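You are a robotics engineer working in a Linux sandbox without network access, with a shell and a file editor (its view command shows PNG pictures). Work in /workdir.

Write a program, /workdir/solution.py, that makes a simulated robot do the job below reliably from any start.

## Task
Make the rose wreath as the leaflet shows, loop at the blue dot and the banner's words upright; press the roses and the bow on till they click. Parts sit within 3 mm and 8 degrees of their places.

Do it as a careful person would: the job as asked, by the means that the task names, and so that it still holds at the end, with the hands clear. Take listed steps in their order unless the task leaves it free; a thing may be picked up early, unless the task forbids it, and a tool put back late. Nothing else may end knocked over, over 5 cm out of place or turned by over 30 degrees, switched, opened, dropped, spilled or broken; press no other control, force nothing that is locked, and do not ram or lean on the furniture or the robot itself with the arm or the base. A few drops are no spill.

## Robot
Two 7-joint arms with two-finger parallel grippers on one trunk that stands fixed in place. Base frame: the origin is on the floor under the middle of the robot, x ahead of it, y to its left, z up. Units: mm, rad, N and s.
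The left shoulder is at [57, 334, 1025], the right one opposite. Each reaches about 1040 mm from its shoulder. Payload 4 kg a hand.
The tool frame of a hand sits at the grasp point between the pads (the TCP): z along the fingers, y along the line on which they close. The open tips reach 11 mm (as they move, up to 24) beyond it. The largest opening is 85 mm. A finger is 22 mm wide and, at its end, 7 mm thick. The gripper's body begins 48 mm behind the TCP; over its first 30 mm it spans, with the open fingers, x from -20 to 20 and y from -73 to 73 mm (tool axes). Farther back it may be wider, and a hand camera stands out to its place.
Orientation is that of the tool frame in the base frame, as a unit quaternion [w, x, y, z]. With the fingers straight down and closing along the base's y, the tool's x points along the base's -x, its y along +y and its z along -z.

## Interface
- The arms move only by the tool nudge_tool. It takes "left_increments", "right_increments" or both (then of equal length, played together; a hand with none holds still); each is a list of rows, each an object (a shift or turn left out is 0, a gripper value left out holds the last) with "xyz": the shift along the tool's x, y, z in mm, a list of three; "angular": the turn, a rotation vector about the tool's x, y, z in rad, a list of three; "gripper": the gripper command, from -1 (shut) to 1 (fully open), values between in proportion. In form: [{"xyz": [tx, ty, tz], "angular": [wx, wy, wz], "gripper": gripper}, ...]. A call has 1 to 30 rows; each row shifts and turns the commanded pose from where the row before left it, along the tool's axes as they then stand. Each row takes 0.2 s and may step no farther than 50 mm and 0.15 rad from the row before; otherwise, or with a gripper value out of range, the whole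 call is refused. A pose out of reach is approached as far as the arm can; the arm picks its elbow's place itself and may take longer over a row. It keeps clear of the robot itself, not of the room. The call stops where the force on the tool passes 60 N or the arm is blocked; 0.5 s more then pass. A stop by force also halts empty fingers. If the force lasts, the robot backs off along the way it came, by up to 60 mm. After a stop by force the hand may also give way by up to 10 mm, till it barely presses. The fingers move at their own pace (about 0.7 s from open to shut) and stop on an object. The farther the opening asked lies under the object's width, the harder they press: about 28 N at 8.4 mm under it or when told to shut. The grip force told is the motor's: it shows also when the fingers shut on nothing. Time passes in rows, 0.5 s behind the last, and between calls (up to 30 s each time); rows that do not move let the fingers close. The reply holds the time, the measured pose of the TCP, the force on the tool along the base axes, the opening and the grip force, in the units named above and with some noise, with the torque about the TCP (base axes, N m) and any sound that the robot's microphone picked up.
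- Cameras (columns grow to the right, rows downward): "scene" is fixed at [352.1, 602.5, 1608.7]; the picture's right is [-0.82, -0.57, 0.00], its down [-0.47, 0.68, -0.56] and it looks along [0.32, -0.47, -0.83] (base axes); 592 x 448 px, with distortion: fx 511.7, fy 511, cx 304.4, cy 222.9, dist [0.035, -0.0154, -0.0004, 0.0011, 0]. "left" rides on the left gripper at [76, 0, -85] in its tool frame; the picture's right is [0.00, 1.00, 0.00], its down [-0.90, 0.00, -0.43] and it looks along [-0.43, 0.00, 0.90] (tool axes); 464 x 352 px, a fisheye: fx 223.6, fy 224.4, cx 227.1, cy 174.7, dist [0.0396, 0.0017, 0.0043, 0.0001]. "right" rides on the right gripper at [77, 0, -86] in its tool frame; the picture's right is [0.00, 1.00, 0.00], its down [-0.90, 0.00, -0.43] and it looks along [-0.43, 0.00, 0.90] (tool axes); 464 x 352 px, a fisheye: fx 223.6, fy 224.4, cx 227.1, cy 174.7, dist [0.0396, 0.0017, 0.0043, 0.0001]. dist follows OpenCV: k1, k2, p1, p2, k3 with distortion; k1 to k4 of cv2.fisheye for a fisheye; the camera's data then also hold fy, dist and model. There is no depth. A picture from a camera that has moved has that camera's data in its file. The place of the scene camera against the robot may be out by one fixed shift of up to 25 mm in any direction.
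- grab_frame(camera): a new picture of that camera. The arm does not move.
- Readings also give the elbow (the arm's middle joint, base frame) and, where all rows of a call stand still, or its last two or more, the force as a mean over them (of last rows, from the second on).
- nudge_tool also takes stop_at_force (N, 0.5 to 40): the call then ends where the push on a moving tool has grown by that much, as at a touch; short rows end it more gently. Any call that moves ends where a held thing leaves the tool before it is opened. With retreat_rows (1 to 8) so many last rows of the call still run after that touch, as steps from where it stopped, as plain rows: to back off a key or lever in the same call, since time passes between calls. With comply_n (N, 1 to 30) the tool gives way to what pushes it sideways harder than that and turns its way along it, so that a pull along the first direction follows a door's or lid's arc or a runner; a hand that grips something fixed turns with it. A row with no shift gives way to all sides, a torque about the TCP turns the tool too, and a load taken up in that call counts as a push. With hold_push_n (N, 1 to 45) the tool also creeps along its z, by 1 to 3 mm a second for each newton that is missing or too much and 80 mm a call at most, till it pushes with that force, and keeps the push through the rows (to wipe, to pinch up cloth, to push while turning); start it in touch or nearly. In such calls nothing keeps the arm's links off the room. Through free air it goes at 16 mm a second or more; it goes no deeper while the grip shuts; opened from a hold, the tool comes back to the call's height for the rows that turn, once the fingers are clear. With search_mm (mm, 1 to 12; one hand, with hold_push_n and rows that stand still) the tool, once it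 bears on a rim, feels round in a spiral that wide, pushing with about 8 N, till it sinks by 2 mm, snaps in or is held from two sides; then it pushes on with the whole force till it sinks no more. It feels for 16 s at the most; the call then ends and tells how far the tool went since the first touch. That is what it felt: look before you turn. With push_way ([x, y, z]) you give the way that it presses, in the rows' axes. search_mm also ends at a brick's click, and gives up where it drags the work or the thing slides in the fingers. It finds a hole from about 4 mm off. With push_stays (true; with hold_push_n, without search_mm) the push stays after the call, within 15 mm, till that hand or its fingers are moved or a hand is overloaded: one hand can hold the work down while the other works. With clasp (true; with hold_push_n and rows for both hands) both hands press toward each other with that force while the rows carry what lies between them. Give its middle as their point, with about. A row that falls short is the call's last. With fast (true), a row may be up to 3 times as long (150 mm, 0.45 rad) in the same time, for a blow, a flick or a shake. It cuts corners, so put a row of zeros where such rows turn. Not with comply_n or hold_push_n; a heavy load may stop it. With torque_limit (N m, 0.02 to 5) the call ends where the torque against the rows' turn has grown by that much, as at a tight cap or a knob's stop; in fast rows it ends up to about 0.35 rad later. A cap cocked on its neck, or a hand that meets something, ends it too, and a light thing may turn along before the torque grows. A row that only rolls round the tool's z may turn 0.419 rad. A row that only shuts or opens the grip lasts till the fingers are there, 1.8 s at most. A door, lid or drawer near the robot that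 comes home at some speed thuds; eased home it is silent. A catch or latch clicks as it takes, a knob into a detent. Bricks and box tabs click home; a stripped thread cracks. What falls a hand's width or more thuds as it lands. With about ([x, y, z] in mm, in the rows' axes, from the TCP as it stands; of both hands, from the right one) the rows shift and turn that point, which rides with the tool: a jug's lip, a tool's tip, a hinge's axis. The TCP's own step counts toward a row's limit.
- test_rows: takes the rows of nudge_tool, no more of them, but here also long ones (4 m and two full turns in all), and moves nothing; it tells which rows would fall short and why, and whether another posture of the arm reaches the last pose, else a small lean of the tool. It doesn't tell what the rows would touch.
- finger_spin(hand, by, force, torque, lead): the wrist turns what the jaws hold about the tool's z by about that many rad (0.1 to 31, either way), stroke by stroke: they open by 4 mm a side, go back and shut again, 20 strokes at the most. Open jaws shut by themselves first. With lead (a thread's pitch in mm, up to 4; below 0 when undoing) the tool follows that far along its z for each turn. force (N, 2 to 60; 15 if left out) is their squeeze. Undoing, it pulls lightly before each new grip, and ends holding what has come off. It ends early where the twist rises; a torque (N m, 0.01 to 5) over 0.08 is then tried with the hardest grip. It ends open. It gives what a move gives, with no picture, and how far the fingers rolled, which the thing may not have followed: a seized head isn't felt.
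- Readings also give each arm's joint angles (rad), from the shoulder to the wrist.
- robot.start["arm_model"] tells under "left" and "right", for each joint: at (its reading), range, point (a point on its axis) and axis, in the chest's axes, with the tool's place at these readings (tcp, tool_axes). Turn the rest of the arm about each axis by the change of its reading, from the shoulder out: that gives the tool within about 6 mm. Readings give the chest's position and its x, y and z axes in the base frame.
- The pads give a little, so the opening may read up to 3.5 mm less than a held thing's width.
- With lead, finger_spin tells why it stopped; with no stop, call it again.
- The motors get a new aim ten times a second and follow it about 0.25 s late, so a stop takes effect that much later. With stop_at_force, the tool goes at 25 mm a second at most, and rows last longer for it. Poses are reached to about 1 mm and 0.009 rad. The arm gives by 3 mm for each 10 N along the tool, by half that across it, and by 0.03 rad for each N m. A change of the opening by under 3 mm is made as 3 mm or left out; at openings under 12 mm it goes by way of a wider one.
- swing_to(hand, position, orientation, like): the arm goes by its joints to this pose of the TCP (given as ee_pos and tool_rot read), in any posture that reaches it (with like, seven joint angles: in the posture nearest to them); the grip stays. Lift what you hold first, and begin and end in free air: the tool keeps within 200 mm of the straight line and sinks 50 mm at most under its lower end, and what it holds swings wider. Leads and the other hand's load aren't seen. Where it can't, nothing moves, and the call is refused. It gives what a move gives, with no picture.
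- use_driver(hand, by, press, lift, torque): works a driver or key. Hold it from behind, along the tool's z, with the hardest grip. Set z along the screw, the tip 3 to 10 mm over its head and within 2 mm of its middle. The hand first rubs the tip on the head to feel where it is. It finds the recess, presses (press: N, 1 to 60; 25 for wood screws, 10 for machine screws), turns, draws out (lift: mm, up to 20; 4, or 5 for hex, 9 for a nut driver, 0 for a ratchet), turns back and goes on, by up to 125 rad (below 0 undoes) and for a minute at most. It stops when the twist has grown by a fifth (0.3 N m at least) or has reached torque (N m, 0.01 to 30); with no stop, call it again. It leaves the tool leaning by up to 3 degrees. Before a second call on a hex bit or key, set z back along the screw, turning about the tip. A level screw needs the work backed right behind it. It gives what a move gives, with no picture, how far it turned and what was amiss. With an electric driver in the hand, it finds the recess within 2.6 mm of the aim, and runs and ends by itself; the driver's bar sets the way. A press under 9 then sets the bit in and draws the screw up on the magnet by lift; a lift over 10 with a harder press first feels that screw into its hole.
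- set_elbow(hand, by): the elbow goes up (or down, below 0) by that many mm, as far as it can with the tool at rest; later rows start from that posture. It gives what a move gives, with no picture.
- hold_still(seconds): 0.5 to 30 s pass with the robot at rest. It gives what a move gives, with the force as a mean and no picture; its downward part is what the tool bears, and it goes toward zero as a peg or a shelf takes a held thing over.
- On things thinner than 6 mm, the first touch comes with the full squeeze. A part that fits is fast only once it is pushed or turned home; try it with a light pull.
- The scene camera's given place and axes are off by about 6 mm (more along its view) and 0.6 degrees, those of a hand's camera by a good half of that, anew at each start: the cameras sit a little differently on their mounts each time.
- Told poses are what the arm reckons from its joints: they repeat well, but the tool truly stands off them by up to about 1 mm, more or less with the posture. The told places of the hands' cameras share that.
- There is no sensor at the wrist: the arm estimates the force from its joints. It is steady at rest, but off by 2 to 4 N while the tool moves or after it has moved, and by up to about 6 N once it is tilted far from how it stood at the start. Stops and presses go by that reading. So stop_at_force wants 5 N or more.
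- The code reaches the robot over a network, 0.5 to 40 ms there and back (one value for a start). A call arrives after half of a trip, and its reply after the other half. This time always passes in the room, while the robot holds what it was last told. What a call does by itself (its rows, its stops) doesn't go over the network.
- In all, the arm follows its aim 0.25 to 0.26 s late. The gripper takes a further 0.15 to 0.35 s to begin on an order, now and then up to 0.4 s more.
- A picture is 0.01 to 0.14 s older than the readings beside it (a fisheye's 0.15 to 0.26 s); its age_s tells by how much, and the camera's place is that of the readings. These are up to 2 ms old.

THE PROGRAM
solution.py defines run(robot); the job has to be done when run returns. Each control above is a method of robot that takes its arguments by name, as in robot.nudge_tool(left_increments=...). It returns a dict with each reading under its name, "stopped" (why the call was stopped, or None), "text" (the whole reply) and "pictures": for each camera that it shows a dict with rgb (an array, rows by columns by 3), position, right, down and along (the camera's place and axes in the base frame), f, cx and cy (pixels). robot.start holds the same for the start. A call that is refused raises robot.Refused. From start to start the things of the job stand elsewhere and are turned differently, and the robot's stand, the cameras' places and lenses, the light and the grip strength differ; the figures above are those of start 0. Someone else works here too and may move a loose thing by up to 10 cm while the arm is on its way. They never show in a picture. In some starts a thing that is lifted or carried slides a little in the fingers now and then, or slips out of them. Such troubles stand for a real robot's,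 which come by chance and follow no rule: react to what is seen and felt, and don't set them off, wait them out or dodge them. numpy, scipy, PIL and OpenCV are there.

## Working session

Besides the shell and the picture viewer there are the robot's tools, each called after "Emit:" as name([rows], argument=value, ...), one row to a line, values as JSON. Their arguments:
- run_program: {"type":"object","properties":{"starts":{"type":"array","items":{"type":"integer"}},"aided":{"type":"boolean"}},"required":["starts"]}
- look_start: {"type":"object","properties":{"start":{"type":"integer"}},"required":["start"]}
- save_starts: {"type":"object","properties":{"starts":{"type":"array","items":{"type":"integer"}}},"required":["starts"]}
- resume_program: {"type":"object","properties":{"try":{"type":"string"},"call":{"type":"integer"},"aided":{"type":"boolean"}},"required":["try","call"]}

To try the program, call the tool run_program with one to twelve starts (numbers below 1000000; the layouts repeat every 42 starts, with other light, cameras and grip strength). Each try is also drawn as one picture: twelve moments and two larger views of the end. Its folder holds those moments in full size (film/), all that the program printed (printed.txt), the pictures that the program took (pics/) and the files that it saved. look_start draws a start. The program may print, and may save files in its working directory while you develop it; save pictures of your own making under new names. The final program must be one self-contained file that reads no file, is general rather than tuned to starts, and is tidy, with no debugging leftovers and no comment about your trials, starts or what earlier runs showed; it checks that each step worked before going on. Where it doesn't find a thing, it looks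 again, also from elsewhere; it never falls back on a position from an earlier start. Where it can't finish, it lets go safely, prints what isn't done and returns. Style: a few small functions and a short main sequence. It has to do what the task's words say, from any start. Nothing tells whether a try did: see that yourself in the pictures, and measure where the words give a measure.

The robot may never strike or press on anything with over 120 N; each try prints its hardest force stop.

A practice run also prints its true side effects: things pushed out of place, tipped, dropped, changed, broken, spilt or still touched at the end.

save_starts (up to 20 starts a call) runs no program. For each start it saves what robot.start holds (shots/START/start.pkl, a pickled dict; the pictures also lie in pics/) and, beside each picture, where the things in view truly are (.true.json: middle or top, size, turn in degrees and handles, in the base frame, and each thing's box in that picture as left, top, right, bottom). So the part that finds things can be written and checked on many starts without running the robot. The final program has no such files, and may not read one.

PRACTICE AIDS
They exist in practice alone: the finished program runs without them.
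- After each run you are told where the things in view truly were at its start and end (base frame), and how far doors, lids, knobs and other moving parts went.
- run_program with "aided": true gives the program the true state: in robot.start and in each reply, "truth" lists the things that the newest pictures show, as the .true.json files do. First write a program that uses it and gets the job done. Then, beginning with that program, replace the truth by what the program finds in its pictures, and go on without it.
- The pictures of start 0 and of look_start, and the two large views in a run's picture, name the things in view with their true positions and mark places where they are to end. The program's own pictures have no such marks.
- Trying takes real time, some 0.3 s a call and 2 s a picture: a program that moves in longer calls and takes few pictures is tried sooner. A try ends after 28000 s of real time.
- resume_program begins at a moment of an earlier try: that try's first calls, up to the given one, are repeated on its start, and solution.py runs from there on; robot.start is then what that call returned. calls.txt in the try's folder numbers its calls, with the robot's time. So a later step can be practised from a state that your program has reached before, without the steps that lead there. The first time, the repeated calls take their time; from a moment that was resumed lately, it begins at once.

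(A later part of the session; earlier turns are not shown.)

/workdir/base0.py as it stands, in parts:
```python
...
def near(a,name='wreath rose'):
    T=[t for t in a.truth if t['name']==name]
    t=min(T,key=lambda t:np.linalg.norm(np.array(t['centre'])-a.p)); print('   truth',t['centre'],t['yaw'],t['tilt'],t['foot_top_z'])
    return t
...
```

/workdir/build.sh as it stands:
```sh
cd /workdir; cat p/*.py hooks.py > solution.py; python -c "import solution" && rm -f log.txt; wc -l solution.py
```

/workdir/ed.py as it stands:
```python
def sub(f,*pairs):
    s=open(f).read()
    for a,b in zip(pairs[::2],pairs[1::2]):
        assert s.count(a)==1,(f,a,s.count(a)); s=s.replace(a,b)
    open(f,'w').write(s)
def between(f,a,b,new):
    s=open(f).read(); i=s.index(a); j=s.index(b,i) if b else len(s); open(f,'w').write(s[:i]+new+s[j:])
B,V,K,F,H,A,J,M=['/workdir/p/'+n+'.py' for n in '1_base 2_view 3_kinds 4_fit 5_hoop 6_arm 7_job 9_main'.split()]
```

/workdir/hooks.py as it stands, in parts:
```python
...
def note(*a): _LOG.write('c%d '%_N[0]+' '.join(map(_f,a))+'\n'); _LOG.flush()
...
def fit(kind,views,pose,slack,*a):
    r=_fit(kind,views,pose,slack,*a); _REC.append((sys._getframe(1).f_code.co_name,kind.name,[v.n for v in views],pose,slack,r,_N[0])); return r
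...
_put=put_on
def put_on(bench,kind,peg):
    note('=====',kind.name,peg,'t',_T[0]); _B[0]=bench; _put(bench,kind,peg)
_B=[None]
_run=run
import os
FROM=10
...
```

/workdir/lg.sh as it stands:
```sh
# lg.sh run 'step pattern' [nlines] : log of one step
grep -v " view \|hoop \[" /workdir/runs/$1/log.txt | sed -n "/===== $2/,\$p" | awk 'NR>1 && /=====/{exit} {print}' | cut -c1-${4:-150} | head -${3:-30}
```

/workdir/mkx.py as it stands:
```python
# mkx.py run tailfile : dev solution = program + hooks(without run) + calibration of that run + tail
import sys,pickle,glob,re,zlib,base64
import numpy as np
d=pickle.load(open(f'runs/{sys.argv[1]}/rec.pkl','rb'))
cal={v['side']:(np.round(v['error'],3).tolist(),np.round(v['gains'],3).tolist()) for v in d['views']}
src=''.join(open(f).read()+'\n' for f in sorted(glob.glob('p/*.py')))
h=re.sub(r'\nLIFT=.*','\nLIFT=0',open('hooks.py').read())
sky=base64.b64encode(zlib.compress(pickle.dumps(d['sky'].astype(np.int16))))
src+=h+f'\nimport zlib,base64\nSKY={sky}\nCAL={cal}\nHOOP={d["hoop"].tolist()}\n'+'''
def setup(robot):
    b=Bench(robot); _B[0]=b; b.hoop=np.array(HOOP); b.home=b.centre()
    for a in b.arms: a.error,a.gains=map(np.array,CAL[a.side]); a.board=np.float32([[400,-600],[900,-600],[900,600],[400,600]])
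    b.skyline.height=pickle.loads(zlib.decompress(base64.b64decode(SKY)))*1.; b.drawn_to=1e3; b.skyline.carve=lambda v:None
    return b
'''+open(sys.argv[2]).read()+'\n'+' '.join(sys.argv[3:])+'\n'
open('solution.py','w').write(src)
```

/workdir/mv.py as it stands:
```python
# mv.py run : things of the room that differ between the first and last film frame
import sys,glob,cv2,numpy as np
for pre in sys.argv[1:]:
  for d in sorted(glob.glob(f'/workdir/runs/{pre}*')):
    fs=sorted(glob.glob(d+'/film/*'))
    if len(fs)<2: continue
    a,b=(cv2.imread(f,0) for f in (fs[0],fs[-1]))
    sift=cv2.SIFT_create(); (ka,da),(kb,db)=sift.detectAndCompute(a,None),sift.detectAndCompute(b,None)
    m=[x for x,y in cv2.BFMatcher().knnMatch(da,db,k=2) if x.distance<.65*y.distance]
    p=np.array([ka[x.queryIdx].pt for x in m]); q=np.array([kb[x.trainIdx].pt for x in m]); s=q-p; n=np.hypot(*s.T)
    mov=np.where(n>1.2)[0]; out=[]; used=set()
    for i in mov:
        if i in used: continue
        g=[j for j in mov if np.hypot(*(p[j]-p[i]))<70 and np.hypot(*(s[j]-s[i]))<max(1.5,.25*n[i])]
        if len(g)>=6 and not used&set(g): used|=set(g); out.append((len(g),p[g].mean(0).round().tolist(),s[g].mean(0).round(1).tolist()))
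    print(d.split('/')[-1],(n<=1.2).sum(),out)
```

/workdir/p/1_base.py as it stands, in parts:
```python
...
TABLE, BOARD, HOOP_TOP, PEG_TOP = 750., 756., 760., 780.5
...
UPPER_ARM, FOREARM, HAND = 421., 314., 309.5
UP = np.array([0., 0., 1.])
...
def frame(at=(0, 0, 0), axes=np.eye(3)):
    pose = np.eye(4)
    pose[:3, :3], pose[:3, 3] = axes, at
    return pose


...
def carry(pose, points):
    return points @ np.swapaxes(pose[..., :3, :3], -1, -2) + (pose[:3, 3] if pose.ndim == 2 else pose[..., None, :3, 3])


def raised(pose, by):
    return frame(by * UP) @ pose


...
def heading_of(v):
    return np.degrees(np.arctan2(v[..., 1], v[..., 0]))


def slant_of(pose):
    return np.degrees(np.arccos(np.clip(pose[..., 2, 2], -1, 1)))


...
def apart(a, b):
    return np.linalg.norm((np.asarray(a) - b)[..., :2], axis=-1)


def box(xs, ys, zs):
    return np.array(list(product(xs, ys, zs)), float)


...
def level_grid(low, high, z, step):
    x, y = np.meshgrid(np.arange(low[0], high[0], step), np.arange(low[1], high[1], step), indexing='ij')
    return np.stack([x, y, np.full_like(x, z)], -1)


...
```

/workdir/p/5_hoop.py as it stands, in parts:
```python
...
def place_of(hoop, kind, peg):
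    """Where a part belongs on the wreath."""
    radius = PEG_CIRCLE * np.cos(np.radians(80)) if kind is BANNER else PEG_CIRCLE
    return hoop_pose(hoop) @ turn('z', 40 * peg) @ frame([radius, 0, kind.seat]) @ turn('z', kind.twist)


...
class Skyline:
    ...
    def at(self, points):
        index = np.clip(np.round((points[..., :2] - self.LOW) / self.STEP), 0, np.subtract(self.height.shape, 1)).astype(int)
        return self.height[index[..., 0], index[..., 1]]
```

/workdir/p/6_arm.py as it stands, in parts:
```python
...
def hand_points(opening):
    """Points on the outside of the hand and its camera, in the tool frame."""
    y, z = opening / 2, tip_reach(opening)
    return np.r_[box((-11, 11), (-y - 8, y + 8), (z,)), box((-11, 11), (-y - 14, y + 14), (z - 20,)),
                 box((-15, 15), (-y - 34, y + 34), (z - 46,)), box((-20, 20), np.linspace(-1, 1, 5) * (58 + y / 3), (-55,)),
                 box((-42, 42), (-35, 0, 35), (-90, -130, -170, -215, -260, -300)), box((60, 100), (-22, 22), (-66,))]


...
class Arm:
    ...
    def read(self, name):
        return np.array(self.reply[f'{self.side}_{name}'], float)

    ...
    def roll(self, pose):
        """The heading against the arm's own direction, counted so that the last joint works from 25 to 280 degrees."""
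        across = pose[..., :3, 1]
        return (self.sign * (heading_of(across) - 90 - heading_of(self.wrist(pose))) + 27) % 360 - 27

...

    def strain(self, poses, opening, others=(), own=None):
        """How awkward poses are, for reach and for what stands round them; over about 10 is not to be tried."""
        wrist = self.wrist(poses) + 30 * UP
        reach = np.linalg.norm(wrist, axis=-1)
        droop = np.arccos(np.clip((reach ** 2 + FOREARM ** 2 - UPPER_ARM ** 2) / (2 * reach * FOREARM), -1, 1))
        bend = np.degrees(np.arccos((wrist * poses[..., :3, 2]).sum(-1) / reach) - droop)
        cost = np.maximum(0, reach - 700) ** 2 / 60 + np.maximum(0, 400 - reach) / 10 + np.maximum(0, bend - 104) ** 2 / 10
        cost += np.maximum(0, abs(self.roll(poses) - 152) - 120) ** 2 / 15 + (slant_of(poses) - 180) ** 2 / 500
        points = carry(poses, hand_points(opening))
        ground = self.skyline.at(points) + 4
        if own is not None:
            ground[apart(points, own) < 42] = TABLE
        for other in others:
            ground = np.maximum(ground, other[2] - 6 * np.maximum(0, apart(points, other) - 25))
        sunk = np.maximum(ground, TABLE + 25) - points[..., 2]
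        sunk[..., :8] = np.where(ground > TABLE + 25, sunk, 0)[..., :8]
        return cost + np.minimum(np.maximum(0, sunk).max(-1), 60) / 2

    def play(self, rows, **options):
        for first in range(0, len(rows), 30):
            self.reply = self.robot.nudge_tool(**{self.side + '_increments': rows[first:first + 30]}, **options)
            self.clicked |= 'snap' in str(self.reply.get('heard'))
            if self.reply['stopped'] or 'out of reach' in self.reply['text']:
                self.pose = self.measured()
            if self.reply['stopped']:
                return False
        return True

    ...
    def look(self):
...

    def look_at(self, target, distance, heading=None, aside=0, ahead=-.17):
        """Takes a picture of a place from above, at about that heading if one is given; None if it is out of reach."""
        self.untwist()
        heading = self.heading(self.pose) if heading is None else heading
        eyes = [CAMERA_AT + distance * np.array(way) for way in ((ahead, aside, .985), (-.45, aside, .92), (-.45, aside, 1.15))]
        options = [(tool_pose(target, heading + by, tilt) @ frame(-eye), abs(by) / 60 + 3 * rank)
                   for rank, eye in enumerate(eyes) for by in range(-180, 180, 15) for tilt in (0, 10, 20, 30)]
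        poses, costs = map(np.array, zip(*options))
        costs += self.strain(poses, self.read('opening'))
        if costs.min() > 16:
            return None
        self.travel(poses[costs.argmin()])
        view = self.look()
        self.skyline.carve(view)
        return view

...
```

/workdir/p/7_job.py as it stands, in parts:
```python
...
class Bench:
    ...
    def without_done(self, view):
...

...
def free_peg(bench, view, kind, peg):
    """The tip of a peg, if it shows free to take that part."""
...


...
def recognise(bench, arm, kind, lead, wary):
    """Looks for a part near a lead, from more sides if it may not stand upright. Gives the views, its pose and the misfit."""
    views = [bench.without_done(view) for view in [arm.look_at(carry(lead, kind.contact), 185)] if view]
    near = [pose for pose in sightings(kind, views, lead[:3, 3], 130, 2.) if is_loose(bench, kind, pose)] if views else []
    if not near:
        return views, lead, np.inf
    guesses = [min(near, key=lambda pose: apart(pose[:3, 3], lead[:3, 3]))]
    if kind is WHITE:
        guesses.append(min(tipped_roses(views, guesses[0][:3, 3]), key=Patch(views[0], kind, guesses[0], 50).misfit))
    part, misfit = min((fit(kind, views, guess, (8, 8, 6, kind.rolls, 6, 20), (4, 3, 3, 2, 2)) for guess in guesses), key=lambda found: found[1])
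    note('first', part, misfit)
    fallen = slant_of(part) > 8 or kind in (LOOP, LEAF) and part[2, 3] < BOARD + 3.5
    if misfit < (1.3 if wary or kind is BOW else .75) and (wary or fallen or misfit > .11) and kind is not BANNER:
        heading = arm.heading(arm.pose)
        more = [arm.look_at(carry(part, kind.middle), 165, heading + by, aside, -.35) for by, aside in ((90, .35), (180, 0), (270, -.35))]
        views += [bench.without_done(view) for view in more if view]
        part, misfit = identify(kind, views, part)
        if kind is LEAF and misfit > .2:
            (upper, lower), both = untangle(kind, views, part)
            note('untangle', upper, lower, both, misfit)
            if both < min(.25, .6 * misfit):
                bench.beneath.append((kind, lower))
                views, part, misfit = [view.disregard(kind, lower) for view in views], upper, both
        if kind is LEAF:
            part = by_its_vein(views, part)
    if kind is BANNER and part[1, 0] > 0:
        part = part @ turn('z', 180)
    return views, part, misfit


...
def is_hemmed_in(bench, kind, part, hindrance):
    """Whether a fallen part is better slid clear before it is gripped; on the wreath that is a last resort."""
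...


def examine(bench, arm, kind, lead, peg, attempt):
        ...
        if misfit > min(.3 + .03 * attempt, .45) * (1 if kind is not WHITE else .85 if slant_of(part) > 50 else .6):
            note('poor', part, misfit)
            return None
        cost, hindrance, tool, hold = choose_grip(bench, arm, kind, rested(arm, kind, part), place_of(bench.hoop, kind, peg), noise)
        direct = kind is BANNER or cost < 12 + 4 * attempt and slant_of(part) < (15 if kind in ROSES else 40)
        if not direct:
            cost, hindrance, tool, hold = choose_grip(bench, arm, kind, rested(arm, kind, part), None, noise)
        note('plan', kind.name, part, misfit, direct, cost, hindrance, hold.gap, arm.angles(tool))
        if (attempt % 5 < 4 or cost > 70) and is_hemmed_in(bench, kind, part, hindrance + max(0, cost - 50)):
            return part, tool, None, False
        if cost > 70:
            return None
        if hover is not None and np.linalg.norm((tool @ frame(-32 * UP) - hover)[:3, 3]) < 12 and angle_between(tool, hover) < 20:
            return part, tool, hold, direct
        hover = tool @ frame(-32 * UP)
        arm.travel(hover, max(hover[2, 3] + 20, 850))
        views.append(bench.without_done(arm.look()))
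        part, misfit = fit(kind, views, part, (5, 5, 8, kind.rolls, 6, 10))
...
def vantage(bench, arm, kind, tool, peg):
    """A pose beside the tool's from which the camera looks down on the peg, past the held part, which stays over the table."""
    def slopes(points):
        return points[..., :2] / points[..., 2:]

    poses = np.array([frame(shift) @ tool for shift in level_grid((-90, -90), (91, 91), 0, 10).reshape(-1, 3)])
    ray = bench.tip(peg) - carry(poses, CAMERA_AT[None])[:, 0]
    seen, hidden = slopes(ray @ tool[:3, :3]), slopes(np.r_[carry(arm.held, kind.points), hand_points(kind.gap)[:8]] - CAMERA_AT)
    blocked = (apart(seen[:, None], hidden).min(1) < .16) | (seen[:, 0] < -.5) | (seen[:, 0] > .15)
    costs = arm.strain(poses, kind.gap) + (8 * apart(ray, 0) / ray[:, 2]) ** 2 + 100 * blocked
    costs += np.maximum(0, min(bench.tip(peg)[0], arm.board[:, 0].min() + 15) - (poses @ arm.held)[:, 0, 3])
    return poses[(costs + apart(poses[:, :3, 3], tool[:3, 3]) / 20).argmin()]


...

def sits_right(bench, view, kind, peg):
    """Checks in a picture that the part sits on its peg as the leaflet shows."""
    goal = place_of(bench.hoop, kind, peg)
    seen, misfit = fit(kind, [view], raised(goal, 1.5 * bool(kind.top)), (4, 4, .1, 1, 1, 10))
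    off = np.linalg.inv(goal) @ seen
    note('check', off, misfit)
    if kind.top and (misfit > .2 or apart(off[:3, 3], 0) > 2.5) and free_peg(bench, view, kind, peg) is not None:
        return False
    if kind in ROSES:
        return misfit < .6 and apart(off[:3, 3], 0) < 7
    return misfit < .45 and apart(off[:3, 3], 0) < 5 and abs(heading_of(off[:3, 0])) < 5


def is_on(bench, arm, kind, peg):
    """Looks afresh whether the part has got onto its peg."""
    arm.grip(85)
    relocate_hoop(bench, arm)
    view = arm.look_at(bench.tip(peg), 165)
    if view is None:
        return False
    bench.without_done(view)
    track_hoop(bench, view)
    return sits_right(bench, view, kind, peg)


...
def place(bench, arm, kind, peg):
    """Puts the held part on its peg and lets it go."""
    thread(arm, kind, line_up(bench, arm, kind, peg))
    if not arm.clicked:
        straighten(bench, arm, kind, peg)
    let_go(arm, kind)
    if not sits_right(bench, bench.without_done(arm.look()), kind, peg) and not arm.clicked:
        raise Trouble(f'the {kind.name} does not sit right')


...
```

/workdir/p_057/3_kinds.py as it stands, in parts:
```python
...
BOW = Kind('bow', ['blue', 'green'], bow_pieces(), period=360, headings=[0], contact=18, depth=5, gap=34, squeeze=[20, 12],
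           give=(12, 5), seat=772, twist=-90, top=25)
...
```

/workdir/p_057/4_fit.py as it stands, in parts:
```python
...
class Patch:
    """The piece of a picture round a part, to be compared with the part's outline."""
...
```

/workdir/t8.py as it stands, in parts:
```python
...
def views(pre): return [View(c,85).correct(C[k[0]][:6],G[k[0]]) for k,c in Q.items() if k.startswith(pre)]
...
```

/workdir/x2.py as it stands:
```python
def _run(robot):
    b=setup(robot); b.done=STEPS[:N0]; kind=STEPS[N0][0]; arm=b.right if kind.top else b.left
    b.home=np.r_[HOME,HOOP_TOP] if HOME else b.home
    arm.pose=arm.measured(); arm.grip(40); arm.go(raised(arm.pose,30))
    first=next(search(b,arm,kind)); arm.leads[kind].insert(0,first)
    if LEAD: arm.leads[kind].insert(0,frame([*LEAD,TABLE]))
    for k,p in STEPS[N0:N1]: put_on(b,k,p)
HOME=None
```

View /workdir/v/a.png

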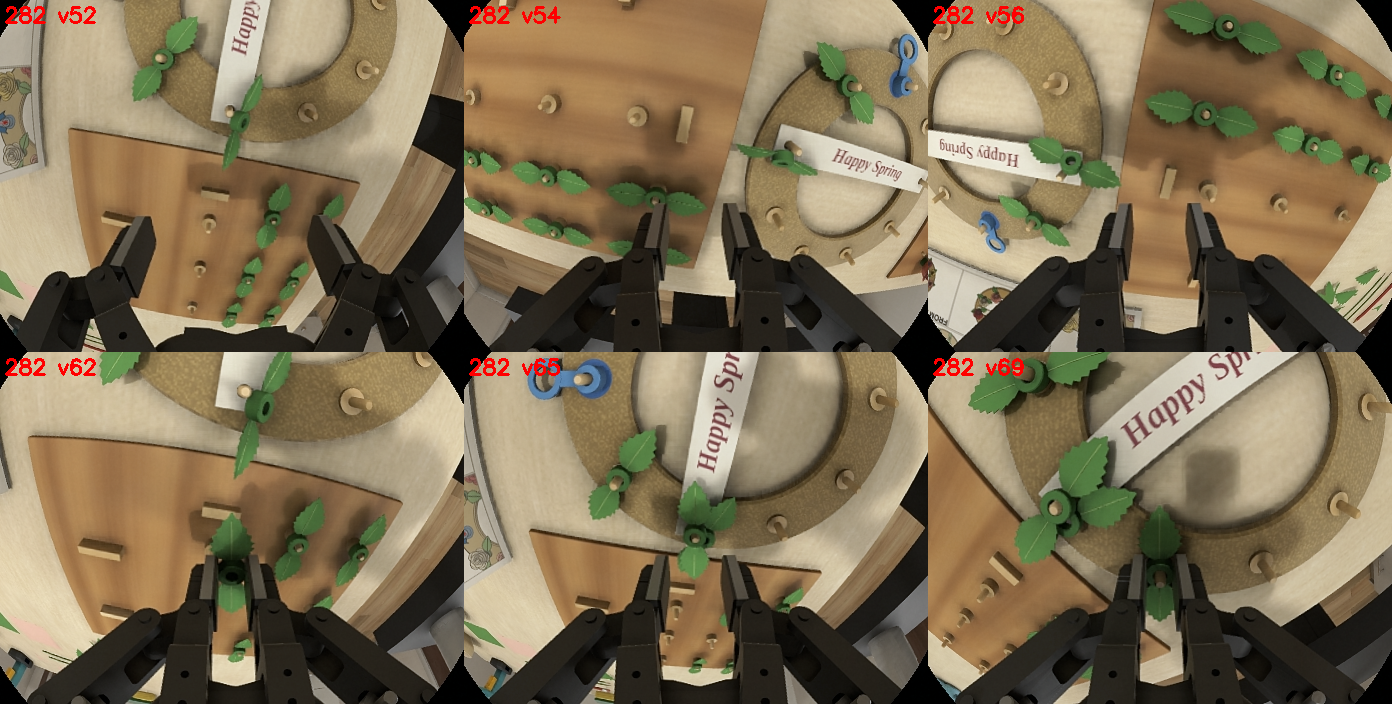

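```bash
cd /workdir; cat t51.py; python t51.py 062_start263 | tail -30; python mv.py 062 | head -20; grep -n "detour\|poor\|!!\|event" runs/062_start263/log.txt | cut -c1-170 | head -40
```

```text
import sys,time
from dev import *
class R: start={f'{s}_{n}':v for s in ('left','right') for n,v in (('ee_pos',[0,0,0]),('tool_rot',[0,0,1,0]),('opening',58))}
for run in sys.argv[1:]:
    r=Rec(run); sk=Skyline(); sk.height=r.sky; last={}
    arms={s:Arm(R,s,sk) for s in ('left','right')}; n=0; t=time.time()
    for i,d in enumerate(r.views):
        p=d['pic']; axes=np.array([p['right'],p['down'],p['along']]).T
        tool=frame(p['position'],Rotation.from_matrix(axes@CAMERA_AXES.T).as_matrix())@frame(-CAMERA_AT); a=arms[d['side']]
        pts=carry(tool,hand_points(d['opening'])); g=sk.at(pts); own=np.where(g>815,g-pts[:,2],0).max()
        if own>0: print(run,'c',d['call'],'AT',pf(tool),round(own))
        if d['side'] in last:
            A,Bp=(raised(x,max(0,875-x[2,3])) for x in (last[d['side']],tool))
            pts=carry(np.array(a.line(A,Bp,15)),hand_points(58)); s=(sk.at(pts)-pts[...,2]).max()
            b=a.detour(A,Bp)
            if b or s>0:
                pts=carry(np.concatenate([a.line(x,y,15) for x,y in zip([A]+b,b+[Bp])]),hand_points(58))
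                print(run,'c',d['call'],A[:3,3].round(),Bp[:3,3].round(),round(s),[x[0,3].round() for x in b],round((sk.at(pts)-pts[...,2]).max()))
        last[d['side']]=tool
    print(run,(time.time()-t)/len(r.views))
062_start263 c 81 AT <750.6 0.8 824.7|174 14.6 177.2> 147
062_start263 c 81 [546. 242. 875.] [751.   1. 875.] 110 [np.float64(671.0)] 110
062_start263 c 86 [751.   1. 875.] [674.   2. 875.] 110 [np.float64(671.0), np.float64(671.0)] 110
062_start263 c 374 [ 552. -468.  886.] [ 579. -422.  875.] -2 [np.float64(539.0), np.float64(539.0)] -72
062_start263 c 380 [ 554. -510.  875.] [ 540. -468.  875.] 21 [np.float64(514.0), np.float64(514.0)] -56
062_start263 0.004264072368019505
062_start263 191 [(21, [348.0, 76.0], [12.5, -4.0]), (7, [459.0, 93.0], [14.4, -5.9])]
062_start272 382 []
062_start273 473 []
062_start274 242 []
062_start275 312 []
062_start279 405 [(6, [373.0, 196.0], [119.6, 149.2])]
062_start282 345 []
062_start284 298 []
062_start288 510 []
062_start292 394 []
49:c78 detour <548.4 233.1 824.3|88.7 14.9 177.1> <751.8 1.6 824.3|174.6 14.8 177.2> 591.84
54:c81 detour <751.6 1.5 824.3|174.6 14.7 177.2> <674.0 2.2 824.3|175.3 13.2 177.2> 591.59
256:c307    event None snap 
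279:c334    event None snap 
305:c367    event None snap 
310:c371 detour <552.3 -468.1 887.0|134.3 10.0 180.0> <578.5 -422.6 875.0|-75.7 0.0 180.0> 538.50
316:c378 detour <553.7 -510.1 850.0|44.2 0.1 -180.0> <539.4 -467.9 850.0|-98.8 3.7 167.1> 513.71
351:c428    event None snap 
374:c454    event None snap 
398:c482    event None snap 
422:c511    event None snap 
445:c537    event None snap 
496:c623    event None snap 
```

```bash
cd /workdir; sed -n 1,66p runs/062_start263/log.txt | cut -c1-150; ls runs/062_start263/film; cat t53.py
```

```text
c1 swung [-0.5 0.5 -0.9 1.5 0.4 1.3 2.4]
c3 swung [-0.5 0.5 -0.9 1.5 0.4 1.3 2.4]
c5    view 0 left [519.0 299.6 1001.1] [14.8 0.1 0.1]
c6    view 1 right [520.3 -300.1 999.5] [-15.1 -0.0 -0.0]
c10    view 2 right [622.2 -1.4 919.3] [-7.8 -0.2 0.3]
c12    view 3 right [627.7 -55.8 845.9] [-7.8 -0.1 0.2]
c14    view 4 right [634.0 -51.1 845.9] [-97.5 -0.2 -0.1]
c16    view 5 right [512.1 -23.0 910.1] [-98.0 -0.1 0.1]
c18    view 6 right [543.3 -63.3 910.2] [-187.7 -0.2 -0.2]
c20    view 7 right [549.0 61.1 846.0] [-187.7 -0.2 -0.1]
c22    view 8 right [531.9 19.2 846.8] [-232.8 0.1 -0.1]
c22 hoop [2, 3, 4, 5, 6, 7, 8] [587.9 10.8 354.7 1.8 -2.4 -0.3 -0.0 0.2 -0.4] 2070
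c25    view 9 left [622.4 16.1 921.3] [8.7 -0.2 0.2]
c27    view 10 left [626.9 -36.4 855.1] [9.1 1.6 -9.9]
c29    view 11 left [529.2 49.0 847.7] [98.8 0.0 -0.1]
c31    view 12 left [652.9 58.4 911.5] [98.8 0.0 -0.0]
c33    view 13 left [562.7 -65.9 911.8] [189.0 -0.1 0.1]
c35    view 14 left [533.3 55.7 848.3] [189.0 -0.1 0.1]
c37    view 15 left [587.9 -47.4 847.4] [233.7 -0.2 -0.1]
c37 hoop [9, 10, 11, 12, 13, 14, 15] [585.9 11.1 354.6 0.1 0.5 -3.2 1.3 -0.5 -0.9] 2051
c37 ===== banner 0 t 53.00
c40    view 16 left [496.7 205.0 922.0] [233.7 -0.2 -0.1]
c42    view 17 left [657.1 205.8 921.1] [233.8 -0.1 0.1]
c44    view 18 left [657.2 365.8 922.2] [233.8 -0.0 -0.0]
c46    view 19 left [497.0 364.7 921.9] [233.8 0.0 -0.1]
c49    view 20 left [616.8 260.5 862.8] [233.8 0.0 -0.0]
c49 first <644.8 297.5 765.9|88.8 0.8 -0.0> 0.02
c49 plan banner <644.8 297.5 765.9|-91.2 -0.8 0.0> 0.02 True 0.99 0.00 45 [88.8 0.0 0.0]
c51    view 21 left [643.9 297.6 818.7] [88.8 -0.0 0.0]
c51 plan banner <644.3 295.9 766.1|-91.4 0.1 0.0> 0.03 True 0.00 0.00 45 [88.6 0.0 0.0]
c56 gripped 27.90 17.10
c59    view 22 left [601.4 10.5 818.1] [84.5 -0.2 -0.2]
c59 in hand <0.5 -0.8 -0.3|-0.0 0.9 0.0> 0.05
c59 hoop [22] [585.6 11.0 354.5] 175
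c62 probe 0 [0.0 0.0 0.0] -0.25 [1.0 0.4 0.5] 17.20
c63 seated -0.45 [1.0 0.1 -0.2]
c64    view 23 left [602.0 10.7 779.8] [84.5 -1.0 0.4]
c64 in hand <-0.1 0.0 0.4|-0.0 0.1 0.1> 0.06
c64 on peg <0.1 -0.2 0.2|0.2 0.1 -0.1>
c67    view 24 left [602.2 11.1 816.9] [84.5 -1.0 0.4]
c67 check <-0.6 -0.6 -0.0|0.3 -0.2 -0.0> 0.04
c67 ===== loop 0 t 94.00
c70    view 25 left [555.1 276.1 868.0] [84.2 0.2 -0.1]
c70 first <549.2 227.8 763.7|-91.2 0.2 0.1> 0.08
c70 plan loop <549.2 227.8 763.7|-91.2 0.2 0.1> 0.08 True 5.56 0.00 30 [269.2 -15.0 -2.7]
c72    view 26 left [546.0 241.7 820.4] [269.2 -15.2 -2.9]
c72 plan loop <549.3 227.9 763.1|-91.3 0.0 -0.0> 0.11 True 4.36 0.00 30 [269.1 -15.1 -2.7]
c77 gripped 16.30 29.70
c78 detour <548.4 233.1 824.3|88.7 14.9 177.1> <751.8 1.6 824.3|174.6 14.8 177.2> 591.84
c81    view 27 left [750.6 0.8 824.7] [-5.2 1.4 -14.8]
c81 in hand <0.1 0.3 -0.0|-0.0 -1.6 -0.0> 0.07
c81 hoop [27] [586.6 11.0 355.1] 99
c81 peg [0.5 0.0 0.0] 1.75 [-3.8 0.5 17.3]
c81 detour <751.6 1.5 824.3|174.6 14.7 177.2> <674.0 2.2 824.3|175.3 13.2 177.2> 591.59
c84 probe 0 [0.0 0.0 0.0] -0.23 [1.0 0.3 0.0] 30.00
c85 seated -0.43 [1.4 -0.3 -0.4]
c86    view 28 left [673.5 2.2 787.4] [-4.6 1.6 -13.4]
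c86 in hand <-0.5 0.1 -0.1|0.2 -0.0 0.0> 0.29
c86 on peg <-0.2 0.1 0.5|-0.1 -0.1 0.0>
c89    view 29 left [670.5 1.8 824.9] [-4.6 1.6 -13.4]
c89 check <-1.7 -0.6 -0.0|1.2 0.2 -0.0> 0.12
c89 ===== leaf pair 1 t 135.70
c92    view 30 left [515.6 312.1 872.8] [25.5 4.2 -9.0]
c92 first <492.8 299.9 763.0|88.7 0.6 -0.2> 0.06
c92 plan leaf pair <492.8 299.9 763.0|88.7 0.6 -0.2> 0.06 True 5.33 0.00 30 [88.4 -9.9 3.2]
c94    view 31 left [495.2 308.8 820.3] [88.5 -10.1 3.5]
00_0s.png
01_43s.png
02_77s.png
03_105s.png
04_156s.png
05_219s.png
06_304s.png
07_423s.png
08_581s.png
09_681s.png
10_799s.png
11_896s.png
import sys,time,os
from dev import *
ims=[]
for d in sorted(sum([glob.glob(f'runs/{p}*') for p in sys.argv[1:]],[])):
    r=Rec(os.path.basename(d))
    im=cv2.applyColorMap(np.uint8(np.clip((r.sky-750)/290*255,0,255)),cv2.COLORMAP_JET)[30:,20:-20][::-1,::-1]
    im=cv2.resize(im,None,fx=1.5,fy=1.5,interpolation=cv2.INTER_NEAREST); cv2.putText(im,d.split('_start')[1],(2,128),0,.5,(255,255,255),1); ims.append(im)
mont(ims,'v/a.png',5,1)
```

```bash
cd /workdir; rm -rf p_062; cp -r p p_062; python - <<'E'
from ed import *
between(A,"    def strain(self, poses","    def play(",'''    def intrusion(self, poses, opening, others=(), own=None):
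        """By how many mm the hand reaches into tall things at each pose; others are the tops of roses, own is where it has work."""
        points = carry(poses, hand_points(opening))
        ground = self.skyline.at(points) + 4
        if own is not None:
            ground[apart(points, own) < 42] = TABLE
        for other in others:
            ground = np.maximum(ground, other[2] - 6 * np.maximum(0, apart(points, other) - 25))
        sunk = np.maximum(ground, TABLE + 25) - points[..., 2]
        sunk[..., :8] = np.where(ground > TABLE + 25, sunk, 0)[..., :8]
        return np.maximum(0, sunk).max(-1)

    def strain(self, poses, opening, others=(), own=None):
        """How awkward poses are, for reach and for what stands round them; over about 10 is not to be tried."""
        wrist = self.wrist(poses) + 30 * UP
        reach = np.linalg.norm(wrist, axis=-1)
        droop = np.arccos(np.clip((reach ** 2 + FOREARM ** 2 - UPPER_ARM ** 2) / (2 * reach * FOREARM), -1, 1))
        bend = np.degrees(np.arccos((wrist * poses[..., :3, 2]).sum(-1) / reach) - droop)
        cost = np.maximum(0, reach - 700) ** 2 / 60 + np.maximum(0, 400 - reach) / 10 + np.maximum(0, bend - 104) ** 2 / 10
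        cost += np.maximum(0, abs(self.roll(poses) - 152) - 120) ** 2 / 15 + (slant_of(poses) - 180) ** 2 / 500
        return cost + np.minimum(self.intrusion(poses, opening, others, own), 60) / 2

''')
sub(J,'''    poses = np.array([frame(shift) @ tool for shift in level_grid((-90, -90), (91, 91), 0, 10).reshape(-1, 3)])
''','''    poses = np.array([frame(shift) @ tool for shift in box(range(-90, 91, 10), range(-90, 91, 10), (0, 35, 70))])
''','''    costs = arm.strain(poses, kind.gap) + (8 * apart(ray, 0) / ray[:, 2]) ** 2 + 100 * blocked
''','''    costs = arm.strain(poses, kind.gap) + 2 * arm.intrusion(poses, kind.gap) + (8 * apart(ray, 0) / ray[:, 2]) ** 2 + 100 * blocked
''','''    return poses[(costs + apart(poses[:, :3, 3], tool[:3, 3]) / 20).argmin()]''','''    return poses[(costs + apart(poses[:, :3, 3], tool[:3, 3]) / 20 + (poses[:, 2, 3] - tool[2, 3]) / 4).argmin()]''')
E
for r in 057 058 059 061 062; do python t51.py $(ls runs | grep "^${r}_") | grep AT; done | cut -c1-120
```

```text
057_start13 c 15 AT <815.6 -241.4 900.6|151 20.1 -179.9> 0
057_start13 c 24 AT <808.3 -253.9 817.4|-5 -9.8 -155.8> 22
057_start13 c 26 AT <791.5 -241.3 812.4|-16 -26.9 -163.5> 16
057_start13 c 31 AT <806.2 -235.8 784.2|-18 -31.7 -163.2> 82
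058_start13 c 24 AT <789.3 -239.0 811.1|-20 -30.1 -164.4> 17
058_start13 c 26 AT <799.1 -249.0 816.1|-14 -17.3 -159.8> 25
058_start13 c 31 AT <810.3 -239.8 786.9|-16 -17.9 -160.3> 81
059_start239 c 355 AT <784.3 -256.8 789.0|12 -34.7 179.8> 62
059_start239 c 383 AT <674.1 -491.1 790.3|75 0.1 180.0> 3
059_start239 c 564 AT <781.7 -495.2 839.2|98 29.9 -179.9> 14
059_start239 c 578 AT <762.0 -494.0 840.3|113 30.3 -179.6> 18
059_start239 c 580 AT <816.9 -487.1 843.1|142 19.9 -179.9> 1
059_start241 c 317 AT <773.3 -308.7 822.2|31 -5.1 179.9> 80
059_start241 c 322 AT <777.3 -307.8 790.2|33 -5.1 179.9> 139
059_start247 c 348 AT <722.5 -224.9 790.9|151 0.2 -179.8> 12
061_start253 c 586 AT <668.3 -479.5 876.4|65 10.3 180.0> 5
061_start260 c 313 AT <764.9 -258.2 821.7|146 5.1 -179.8> 14
061_start260 c 318 AT <766.3 -259.1 790.2|146 5.1 -179.8> 28
061_start260 c 539 AT <784.8 -446.0 825.5|92 10.1 175.2> 14
061_start261 c 333 AT <715.4 -289.7 820.9|70 -14.7 179.9> 12
061_start261 c 340 AT <718.7 -281.6 790.2|70 -14.8 179.9> 26
061_start263 c 326 AT <871.6 -343.9 841.0|143 29.9 -179.9> 9
061_start263 c 370 AT <647.0 -463.9 886.4|128 10.0 180.0> 14
062_start263 c 81 AT <750.6 0.8 824.7|174 14.6 177.2> 147
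062_start275 c 86 AT <672.8 -25.4 787.0|2 -5.5 179.9> 21
062_start275 c 548 AT <716.5 -473.1 869.5|133 -0.1 -179.9> 13
062_start279 c 325 AT <771.9 -280.3 812.1|41 -40.0 -180.0> 13
062_start279 c 330 AT <787.2 -269.5 787.7|32 -35.0 -180.0> 85
062_start284 c 82 AT <616.9 9.4 786.5|1 -0.1 -179.8> 5
062_start284 c 342 AT <683.9 -174.3 789.3|19 -24.9 179.7> 14
062_start288 c 95 AT <704.8 71.6 786.9|4 -6.2 -179.8> 11
062_start288 c 335 AT <782.5 -155.2 789.7|2 -15.2 -179.9> 3
062_start292 c 346 AT <764.7 -210.0 788.9|166 20.3 -179.7> 45
```

```bash
cd /workdir; python - <<'E'
from ed import *
sub(A,"        costs += self.strain(poses, self.read('opening'))\n","        costs += self.strain(poses, self.read('opening')) + self.intrusion(poses, self.read('opening')) / 2\n")
sub(J,'''        if (attempt % 5 < 4 or cost > 70) and is_hemmed_in(bench, kind, part, hindrance + max(0, cost - 50)):
''','''        if is_hemmed_in(bench, kind, part, np.inf if cost > 70 else hindrance + max(0, cost - 50)) and (attempt % 5 < 4 or cost > 70):
''','''    if not near:
        return views, lead, np.inf
''','''    if views and lead[2, 3] > HOOP_TOP - 1 and Patch(views[0], kind, lead).misfit(lead) < .3:
        near.append(lead)
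    if not near:
        return views, lead, np.inf
''')
between(J,"def sits_right(","def is_on(",'''def sits_right(bench, arm, view, kind, peg):
    """Checks in a picture that the part sits on its peg as the leaflet shows; one that is only turned becomes the next lead."""
    goal = place_of(bench.hoop, kind, peg)
    seen, misfit = fit(kind, [view], raised(goal, 1.5 * bool(kind.top)), (4, 4, .1, 1, 1, 10))
    off = np.linalg.inv(goal) @ seen
    note('check', off, misfit)
    if kind.top and (misfit > .2 or apart(off[:3, 3], 0) > 2.5) and free_peg(bench, view, kind, peg) is not None:
        return False
    if kind in ROSES:
        return misfit < .6 and apart(off[:3, 3], 0) < 7
    there, turned = misfit < .45 and apart(off[:3, 3], 0) < 5, abs(heading_of(off[:3, 0])) > 5
    if there and turned:
        arm.leads[kind].insert(0, seen)
    return there and not turned


''')
sub(J,"return sits_right(bench, view, kind, peg)","return sits_right(bench, arm, view, kind, peg)","sits_right(bench, bench.without_done(arm.look()), kind, peg)","sits_right(bench, arm, bench.without_done(arm.look()), kind, peg)")
E
grep -n "c17[0-7] \|c64[89] \|c65[0-2] " runs/062_start282/log.txt runs/062_start288/log.txt | head -3; sed -n 168,173p runs/062_start282/calls.txt | cut -c1-150; sed -n 648,653p runs/062_start288/calls.txt | cut -c1-150; head -3 runs/062_start288/log.txt; grep "hoop \[" runs/062_start288/log.txt | head -3;  grep "hoop \[" runs/062_start282/log.txt | head -3
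```

```text
runs/062_start282/log.txt:122:c170    event stopped in row 6 (left hand): the held thing left the tool; the commanded pose is now the measured one None 
runs/062_start282/log.txt:123:c170 !! Peg 2: the left arm was stopped: stopped in row 6 (left hand): the held thing left the tool; the commanded pose is now the measured one.
runs/062_start282/log.txt:124:c175    view 51 left [572.7 10.0 960.8] [101.9 -0.1 -0.2]
168 252.6 s nudge_tool
169 252.6 s grab_frame
170 254.1 s nudge_tool
171 255.6 s nudge_tool
172 256.9 s nudge_tool
173 258.8 s nudge_tool
648 915.0 s grab_frame
649 916.4 s nudge_tool
650 918.6 s nudge_tool
651 918.6 s grab_frame
652 919.6 s nudge_tool
653 920.9 s nudge_tool
c1 swung [-0.5 0.5 -0.9 1.5 0.4 1.3 2.4]
c3 swung [-0.5 0.5 -0.9 1.5 0.4 1.3 2.4]
c5    view 0 left [519.4 299.6 1000.6] [15.2 0.4 -0.2]
c10 hoop [2] [650.2 64.6 4.8] 205
c10 hoop [2] [650.2 64.6 4.7] 204
c19 hoop [3] [615.1 62.3 4.3] 171
c22 hoop [2, 3, 4, 5, 6, 7, 8] [581.6 -19.7 0.4 -2.3 1.4 3.1 -0.3 -0.7 -0.6] 2086
c37 hoop [9, 10, 11, 12, 13, 14, 15] [581.4 -18.8 0.5 -0.8 -1.8 6.1 0.0 -0.2 0.4] 1999
c57 hoop [22] [581.0 -19.4 0.8] 188
```

```bash
cd /workdir; python mkx.py 062_start288 x2.py 'N0,N1,LEAD,HOME=18,19,(700,68),(650,64)'
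```

```text
(no output)
```

Emit:
resume_program(try="062_start288", call=651)

```text
start 288: the program ran to its end; ended at 1159 s after 155 calls; force stops 0; side effects: none; picture: runs/063_start288/film.png
truly, at the start (base frame, mm): wreath hoop middle [651.0, 64.0, 765.0], turned -85.0 degrees; greeting banner middle [742.0, 349.0, 769.0], turned -92.0 degrees; hanging loop middle [645.0, 263.0, 769.0], turned 178.0 degrees; leaf pair middle [535.0, 448.0, 768.0], turned -92.0 degrees; leaf pair middle [532.0, 356.0, 768.0], turned -92.0 degrees; leaf pair middle [529.0, 264.0, 768.0], turned -92.0 degrees; leaf pair middle [593.0, 446.0, 768.0], turned -92.0 degrees; leaf pair middle [590.0, 354.0, 768.0], turned -92.0 degrees; leaf pair middle [587.0, 262.0, 768.0], turned -92.0 degrees; leaf pair middle [651.0, 444.0, 768.0], turned -92.0 degrees; leaf pair middle [648.0, 352.0, 768.0], turned -92.0 degrees; wreath rose middle [631.0, -256.0, 774.0], turned 55.0 degrees; wreath rose middle [571.0, -153.0, 774.0], turned -90.0 degrees; wreath rose middle [784.0, -260.0, 774.0], turned 5.0 degrees; wreath rose middle [480.0, -356.0, 768.0], turned -64.0 degrees; wreath rose middle [645.0, -362.0, 774.0], turned 46.0 degrees
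truly, at the end (base frame, mm): wreath hoop middle [610.0, 67.0, 765.0], turned -86.0 degrees; greeting banner middle [626.0, 69.0, 761.0], turned -85.0 degrees; hanging loop middle [721.0, 76.0, 765.0], turned -86.0 degrees; leaf pair middle [526.0, 29.0, 767.0], turned -135.0 degrees; leaf pair middle [558.0, 143.0, 767.0], turned -35.0 degrees; leaf pair middle [570.0, -17.0, 767.0], turned -95.0 degrees; leaf pair middle [520.0, 92.0, 767.0], turned -176.0 degrees; leaf pair middle [634.0, -23.0, 767.0], turned -55.0 degrees; leaf pair middle [686.0, 13.0, 767.0], turned -15.0 degrees; leaf pair middle [677.0, 132.0, 767.0], turned -116.0 degrees; leaf pair middle [619.0, 160.0, 767.0], turned 104.0 degrees; wreath rose middle [677.0, 132.0, 789.0], turned -40.0 degrees; wreath rose middle [619.0, 160.0, 789.0], turned -83.0 degrees; wreath rose middle [558.0, 144.0, 789.0], turned 45.0 degrees; wreath rose middle [634.0, -23.0, 789.0], turned -3.0 degrees; wreath rose middle [526.0, 29.0, 789.0], turned 89.0 degrees
Peg 0: no loose bow is to be seen.
```

```bash
cd /workdir; sh lg.sh 063_start288 'bow 0' 70 160
```

```text
c24 ===== bow 0 t 946.20
c27 first <711.1 84.9 755.7|159.2 2.1 -11.4> 0.52
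c33 tries (0.353, 56) (0.359, 59) (0.479, 27) (0.527, 27) (0.54, 33) (0.599, 31) (0.63, 89) (0.641, 22)
c33 poor <715.1 74.8 781.9|-91.2 4.3 56.1> 0.35
c36 first <709.2 89.8 755.7|-162.8 -6.0 2.0> 0.54
c42 tries (0.521, 19) (0.623, 42) (0.63, 13) (0.7, 95) (0.714, 101) (0.733, 27) (0.798, 28) (0.858, 106)
c42 poor <702.6 77.2 775.7|-135.7 -17.3 9.9> 0.52
c54 first <733.2 95.7 749.9|-105.9 -6.1 -21.5> 0.70
c60 tries (0.562, 81) (0.562, 89) (0.604, 93) (0.612, 24) (0.625, 86) (0.663, 16) (0.735, 16) (0.774, 31)
c60 poor <725.8 78.7 781.1|-81.5 17.2 80.7> 0.56
c63 first <493.2 -554.1 747.4|-86.7 5.7 10.1> 0.69
c70 tries (0.705, 16) (0.853, 150) (0.872, 94) (0.877, 91) (0.884, 93) (0.888, 94) (0.917, 64) (0.942, 87)
c70 poor <497.3 -554.7 750.1|-84.7 1.2 16.8> 0.71
c86 first <709.3 86.5 753.5|-170.8 -10.1 2.1> 0.67
c92 tries (0.578, 46) (0.653, 27) (0.659, 48) (0.682, 15) (0.709, 101) (0.759, 27) (0.789, 100) (0.793, 96)
c92 poor <705.9 76.2 777.4|-146.6 -29.3 38.3> 0.58
c95 first <492.4 -554.4 747.7|-87.8 3.7 9.3> 0.68
c102 tries (0.705, 15) (0.838, 150) (0.888, 94) (0.891, 86) (0.893, 94) (0.906, 63) (0.926, 94) (0.927, 81)
c102 poor <497.0 -554.4 749.7|-84.7 -1.9 15.9> 0.71
c102 !! Peg 0: no loose bow is to be seen.
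c109 check <-0.4 1.1 1.5|-9.2 0.1 0.0> 0.05
c112 first <702.7 75.2 774.3|-94.8 0.8 0.2> 0.04
c118 tries (0.051, 0) (0.051, 1) (0.052, 0) (0.052, 1) (0.052, 2) (0.053, 0) (0.053, 1) (0.054, 0)
c118 plan bow <702.3 75.0 774.9|-94.8 0.8 1.2> 0.05 True 10.51 0.00 34 [-94.8 19.9 -1.7]
c120 plan bow <702.3 74.9 774.4|-95.2 0.0 0.0> 0.05 True 9.91 0.00 34 [-95.2 19.9 -1.8]
c125 pinch 20 19.50 0.00
c127 pinch 19.40 19.50 0.00
c129 pinch 18.80 18.50 0.10
c131 pinch 18.20 18.50 0.00
c133 pinch 17.60 17.50 0.10
c135 pinch 17.00 17.50 0.00
c137 pinch 16.40 16.50 0.30
c139 pinch 15.80 15.80 0.90
c140 gripped 15.80 13.50
c143 in hand <0.4 -1.0 0.4|0.0 -0.9 -1.9> 0.04
c143 peg [0.5 0.0 0.0] 0.49 [-0.5 -1.4 9.5]
c146 probe 0 [0.0 0.0 0.0] 0.18 [-1.4 -0.4 0.5] 13.60
c147 seated 1.28 [-0.8 -1.5 2.7]
c148 in hand <0.1 0.3 0.4|-0.1 -0.6 0.7> 0.04
c148 on peg <0.3 0.0 3.3|-0.3 -0.3 0.8>
c151 check <-0.1 0.5 1.5|-1.7 -0.2 -0.0> 0.05
c154    event None snap 
c154 press 7 1.12 [-3.5 -1.9 8.4] True
c155 end t 1158.60
```

```bash
cd /workdir; python mkx.py 062_start282 x2.py 'N0,N1,LEAD,HOME=3,5,(587,80),(581,-19)'
```

```text
(no output)
```

Emit:
resume_program(try="062_start282", call=170)

```text
start 282: the program ran to its end; ended at 375 s after 77 calls; force stops 0; side effects: none; picture: runs/064_start282/film.png
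truly, at the start (base frame, mm): wreath hoop middle [582.0, -19.0, 765.0], turned -89.0 degrees; greeting banner middle [685.0, 255.0, 769.0], turned -90.0 degrees; hanging loop middle [591.0, 166.0, 769.0], turned 180.0 degrees; leaf pair middle [475.0, 347.0, 768.0], turned -90.0 degrees; leaf pair middle [475.0, 255.0, 768.0], turned -90.0 degrees; leaf pair middle [475.0, 163.0, 768.0], turned -90.0 degrees; leaf pair middle [533.0, 347.0, 768.0], turned -90.0 degrees; leaf pair middle [533.0, 255.0, 768.0], turned -90.0 degrees; leaf pair middle [533.0, 163.0, 768.0], turned -90.0 degrees; leaf pair middle [591.0, 347.0, 768.0], turned -90.0 degrees; leaf pair middle [591.0, 255.0, 768.0], turned -90.0 degrees; wreath rose middle [631.0, -336.0, 774.0], turned 56.0 degrees; wreath rose middle [472.0, -282.0, 774.0], turned 113.0 degrees; wreath rose middle [757.0, -333.0, 765.0], turned 119.0 degrees; wreath rose middle [480.0, -494.0, 768.0], turned 25.0 degrees; wreath rose middle [594.0, -429.0, 774.0], turned -87.0 degrees
truly, at the end (base frame, mm): wreath hoop middle [579.0, -18.0, 765.0], turned -89.0 degrees; greeting banner middle [595.0, -18.0, 761.0], turned -88.0 degrees; hanging loop middle [690.0, -15.0, 765.0], turned -89.0 degrees; leaf pair middle [475.0, 350.0, 768.0], turned -89.0 degrees; leaf pair middle [477.0, 258.0, 768.0], turned -89.0 degrees; leaf pair middle [478.0, 166.0, 768.0], turned -89.0 degrees; leaf pair middle [533.0, 351.0, 768.0], turned -89.0 degrees; leaf pair middle [535.0, 259.0, 768.0], turned -89.0 degrees; leaf pair middle [530.0, 61.0, 767.0], turned -38.0 degrees; leaf pair middle [593.0, 74.0, 767.0], turned -79.0 degrees; leaf pair middle [649.0, 44.0, 767.0], turned -119.0 degrees; wreath rose middle [631.0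, -336.0, 774.0], turned 56.0 degrees; wreath rose middle [472.0, -282.0, 774.0], turned 113.0 degrees; wreath rose middle [757.0, -333.0, 765.0], turned 119.0 degrees; wreath rose middle [480.0, -494.0, 768.0], turned 25.0 degrees; wreath rose middle [594.0, -429.0, 774.0], turned -87.0 degrees
```

```bash
cd /workdir; sh lg.sh 064_start282 'leaf pair 2' 50 160
```

```text
c11 ===== leaf pair 2 t 265.90
c14 first <582.8 82.8 751.6|80.9 -2.4 -10.2> 0.25
c21 tries (0.085, 50) (0.085, 51) (0.086, 51) (0.106, 47) (0.358, 131) (0.361, 129) (0.363, 129) (0.364, 129)
c21 vein [9.7 13.1 12.5 4.4 8.0 8.1 17.0 19.5] 51.57
c21 plan leaf pair <586.7 79.7 768.5|80.0 -11.4 -50.6> 0.08 False 77.59 0.00 23 [65.2 -17.1 -33.2]
c21 drag [31.1 31.1 0.0] <582.2 83.0 804.1|-63.3 10.0 180.0>
c25 dragged <615.6 121.3 780.5|-63.3 9.7 -179.8> [0.8 -4.4 5.8]
c29 first <580.8 88.2 761.2|72.6 2.2 0.2> 0.06
c36 tries (0.054, 15) (0.056, 14) (0.056, 15) (0.057, 15) (0.082, 163) (0.082, 164) (0.083, 163) (0.086, 164)
c36 vein [10.6 6.8 12.3 18.0 15.0 12.3 16.4 14.7] 15.27
c36 plan leaf pair <581.2 87.9 761.7|-103.7 -14.5 4.7> 0.05 True 5.06 0.00 23 [77.7 4.3 -5.6]
c38 plan leaf pair <581.3 88.0 761.6|-103.8 -14.6 4.9> 0.06 True 4.74 0.00 23 [77.7 4.2 -5.8]
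c43 gripped 16.10 41.50
c46 in hand <-0.1 -0.6 -0.4|-0.0 -0.0 -0.4> 0.06
c46 peg [-1.5 0.0 0.0] 0.22 [-0.1 -2.8 14.8]
c49 probe 0 [0.0 0.0 0.0] -0.26 [0.8 -2.4 -0.9] 41.90
c50 seated 0.14 [1.8 -2.3 0.2]
c51 in hand <0.1 0.1 -0.2|-0.0 0.1 -0.2> 0.12
c51 on peg <-0.6 -0.5 0.3|-179.9 0.1 -0.1>
c53 clings <9.9 0.1 28.0|1.2 20.7 179.2> 0.12
c55 check <-1.2 -0.6 0.0|-0.7 0.1 0.0> 0.12
```

```bash
cd /workdir; python - <<'E'
s=open('hooks.py').read()
s=s.replace("_B[0]=bench; _put(bench,kind,peg)\n","_B[0]=bench; _put(bench,kind,peg)\n    if kind is BOW:\n        bench.done.pop(); note('final',is_on(bench,bench.right,kind,peg)); bench.done.append((kind,peg))\n")
open('hooks.py','w').write(s)
E
sh build.sh
```

```text
1651 solution.py
```

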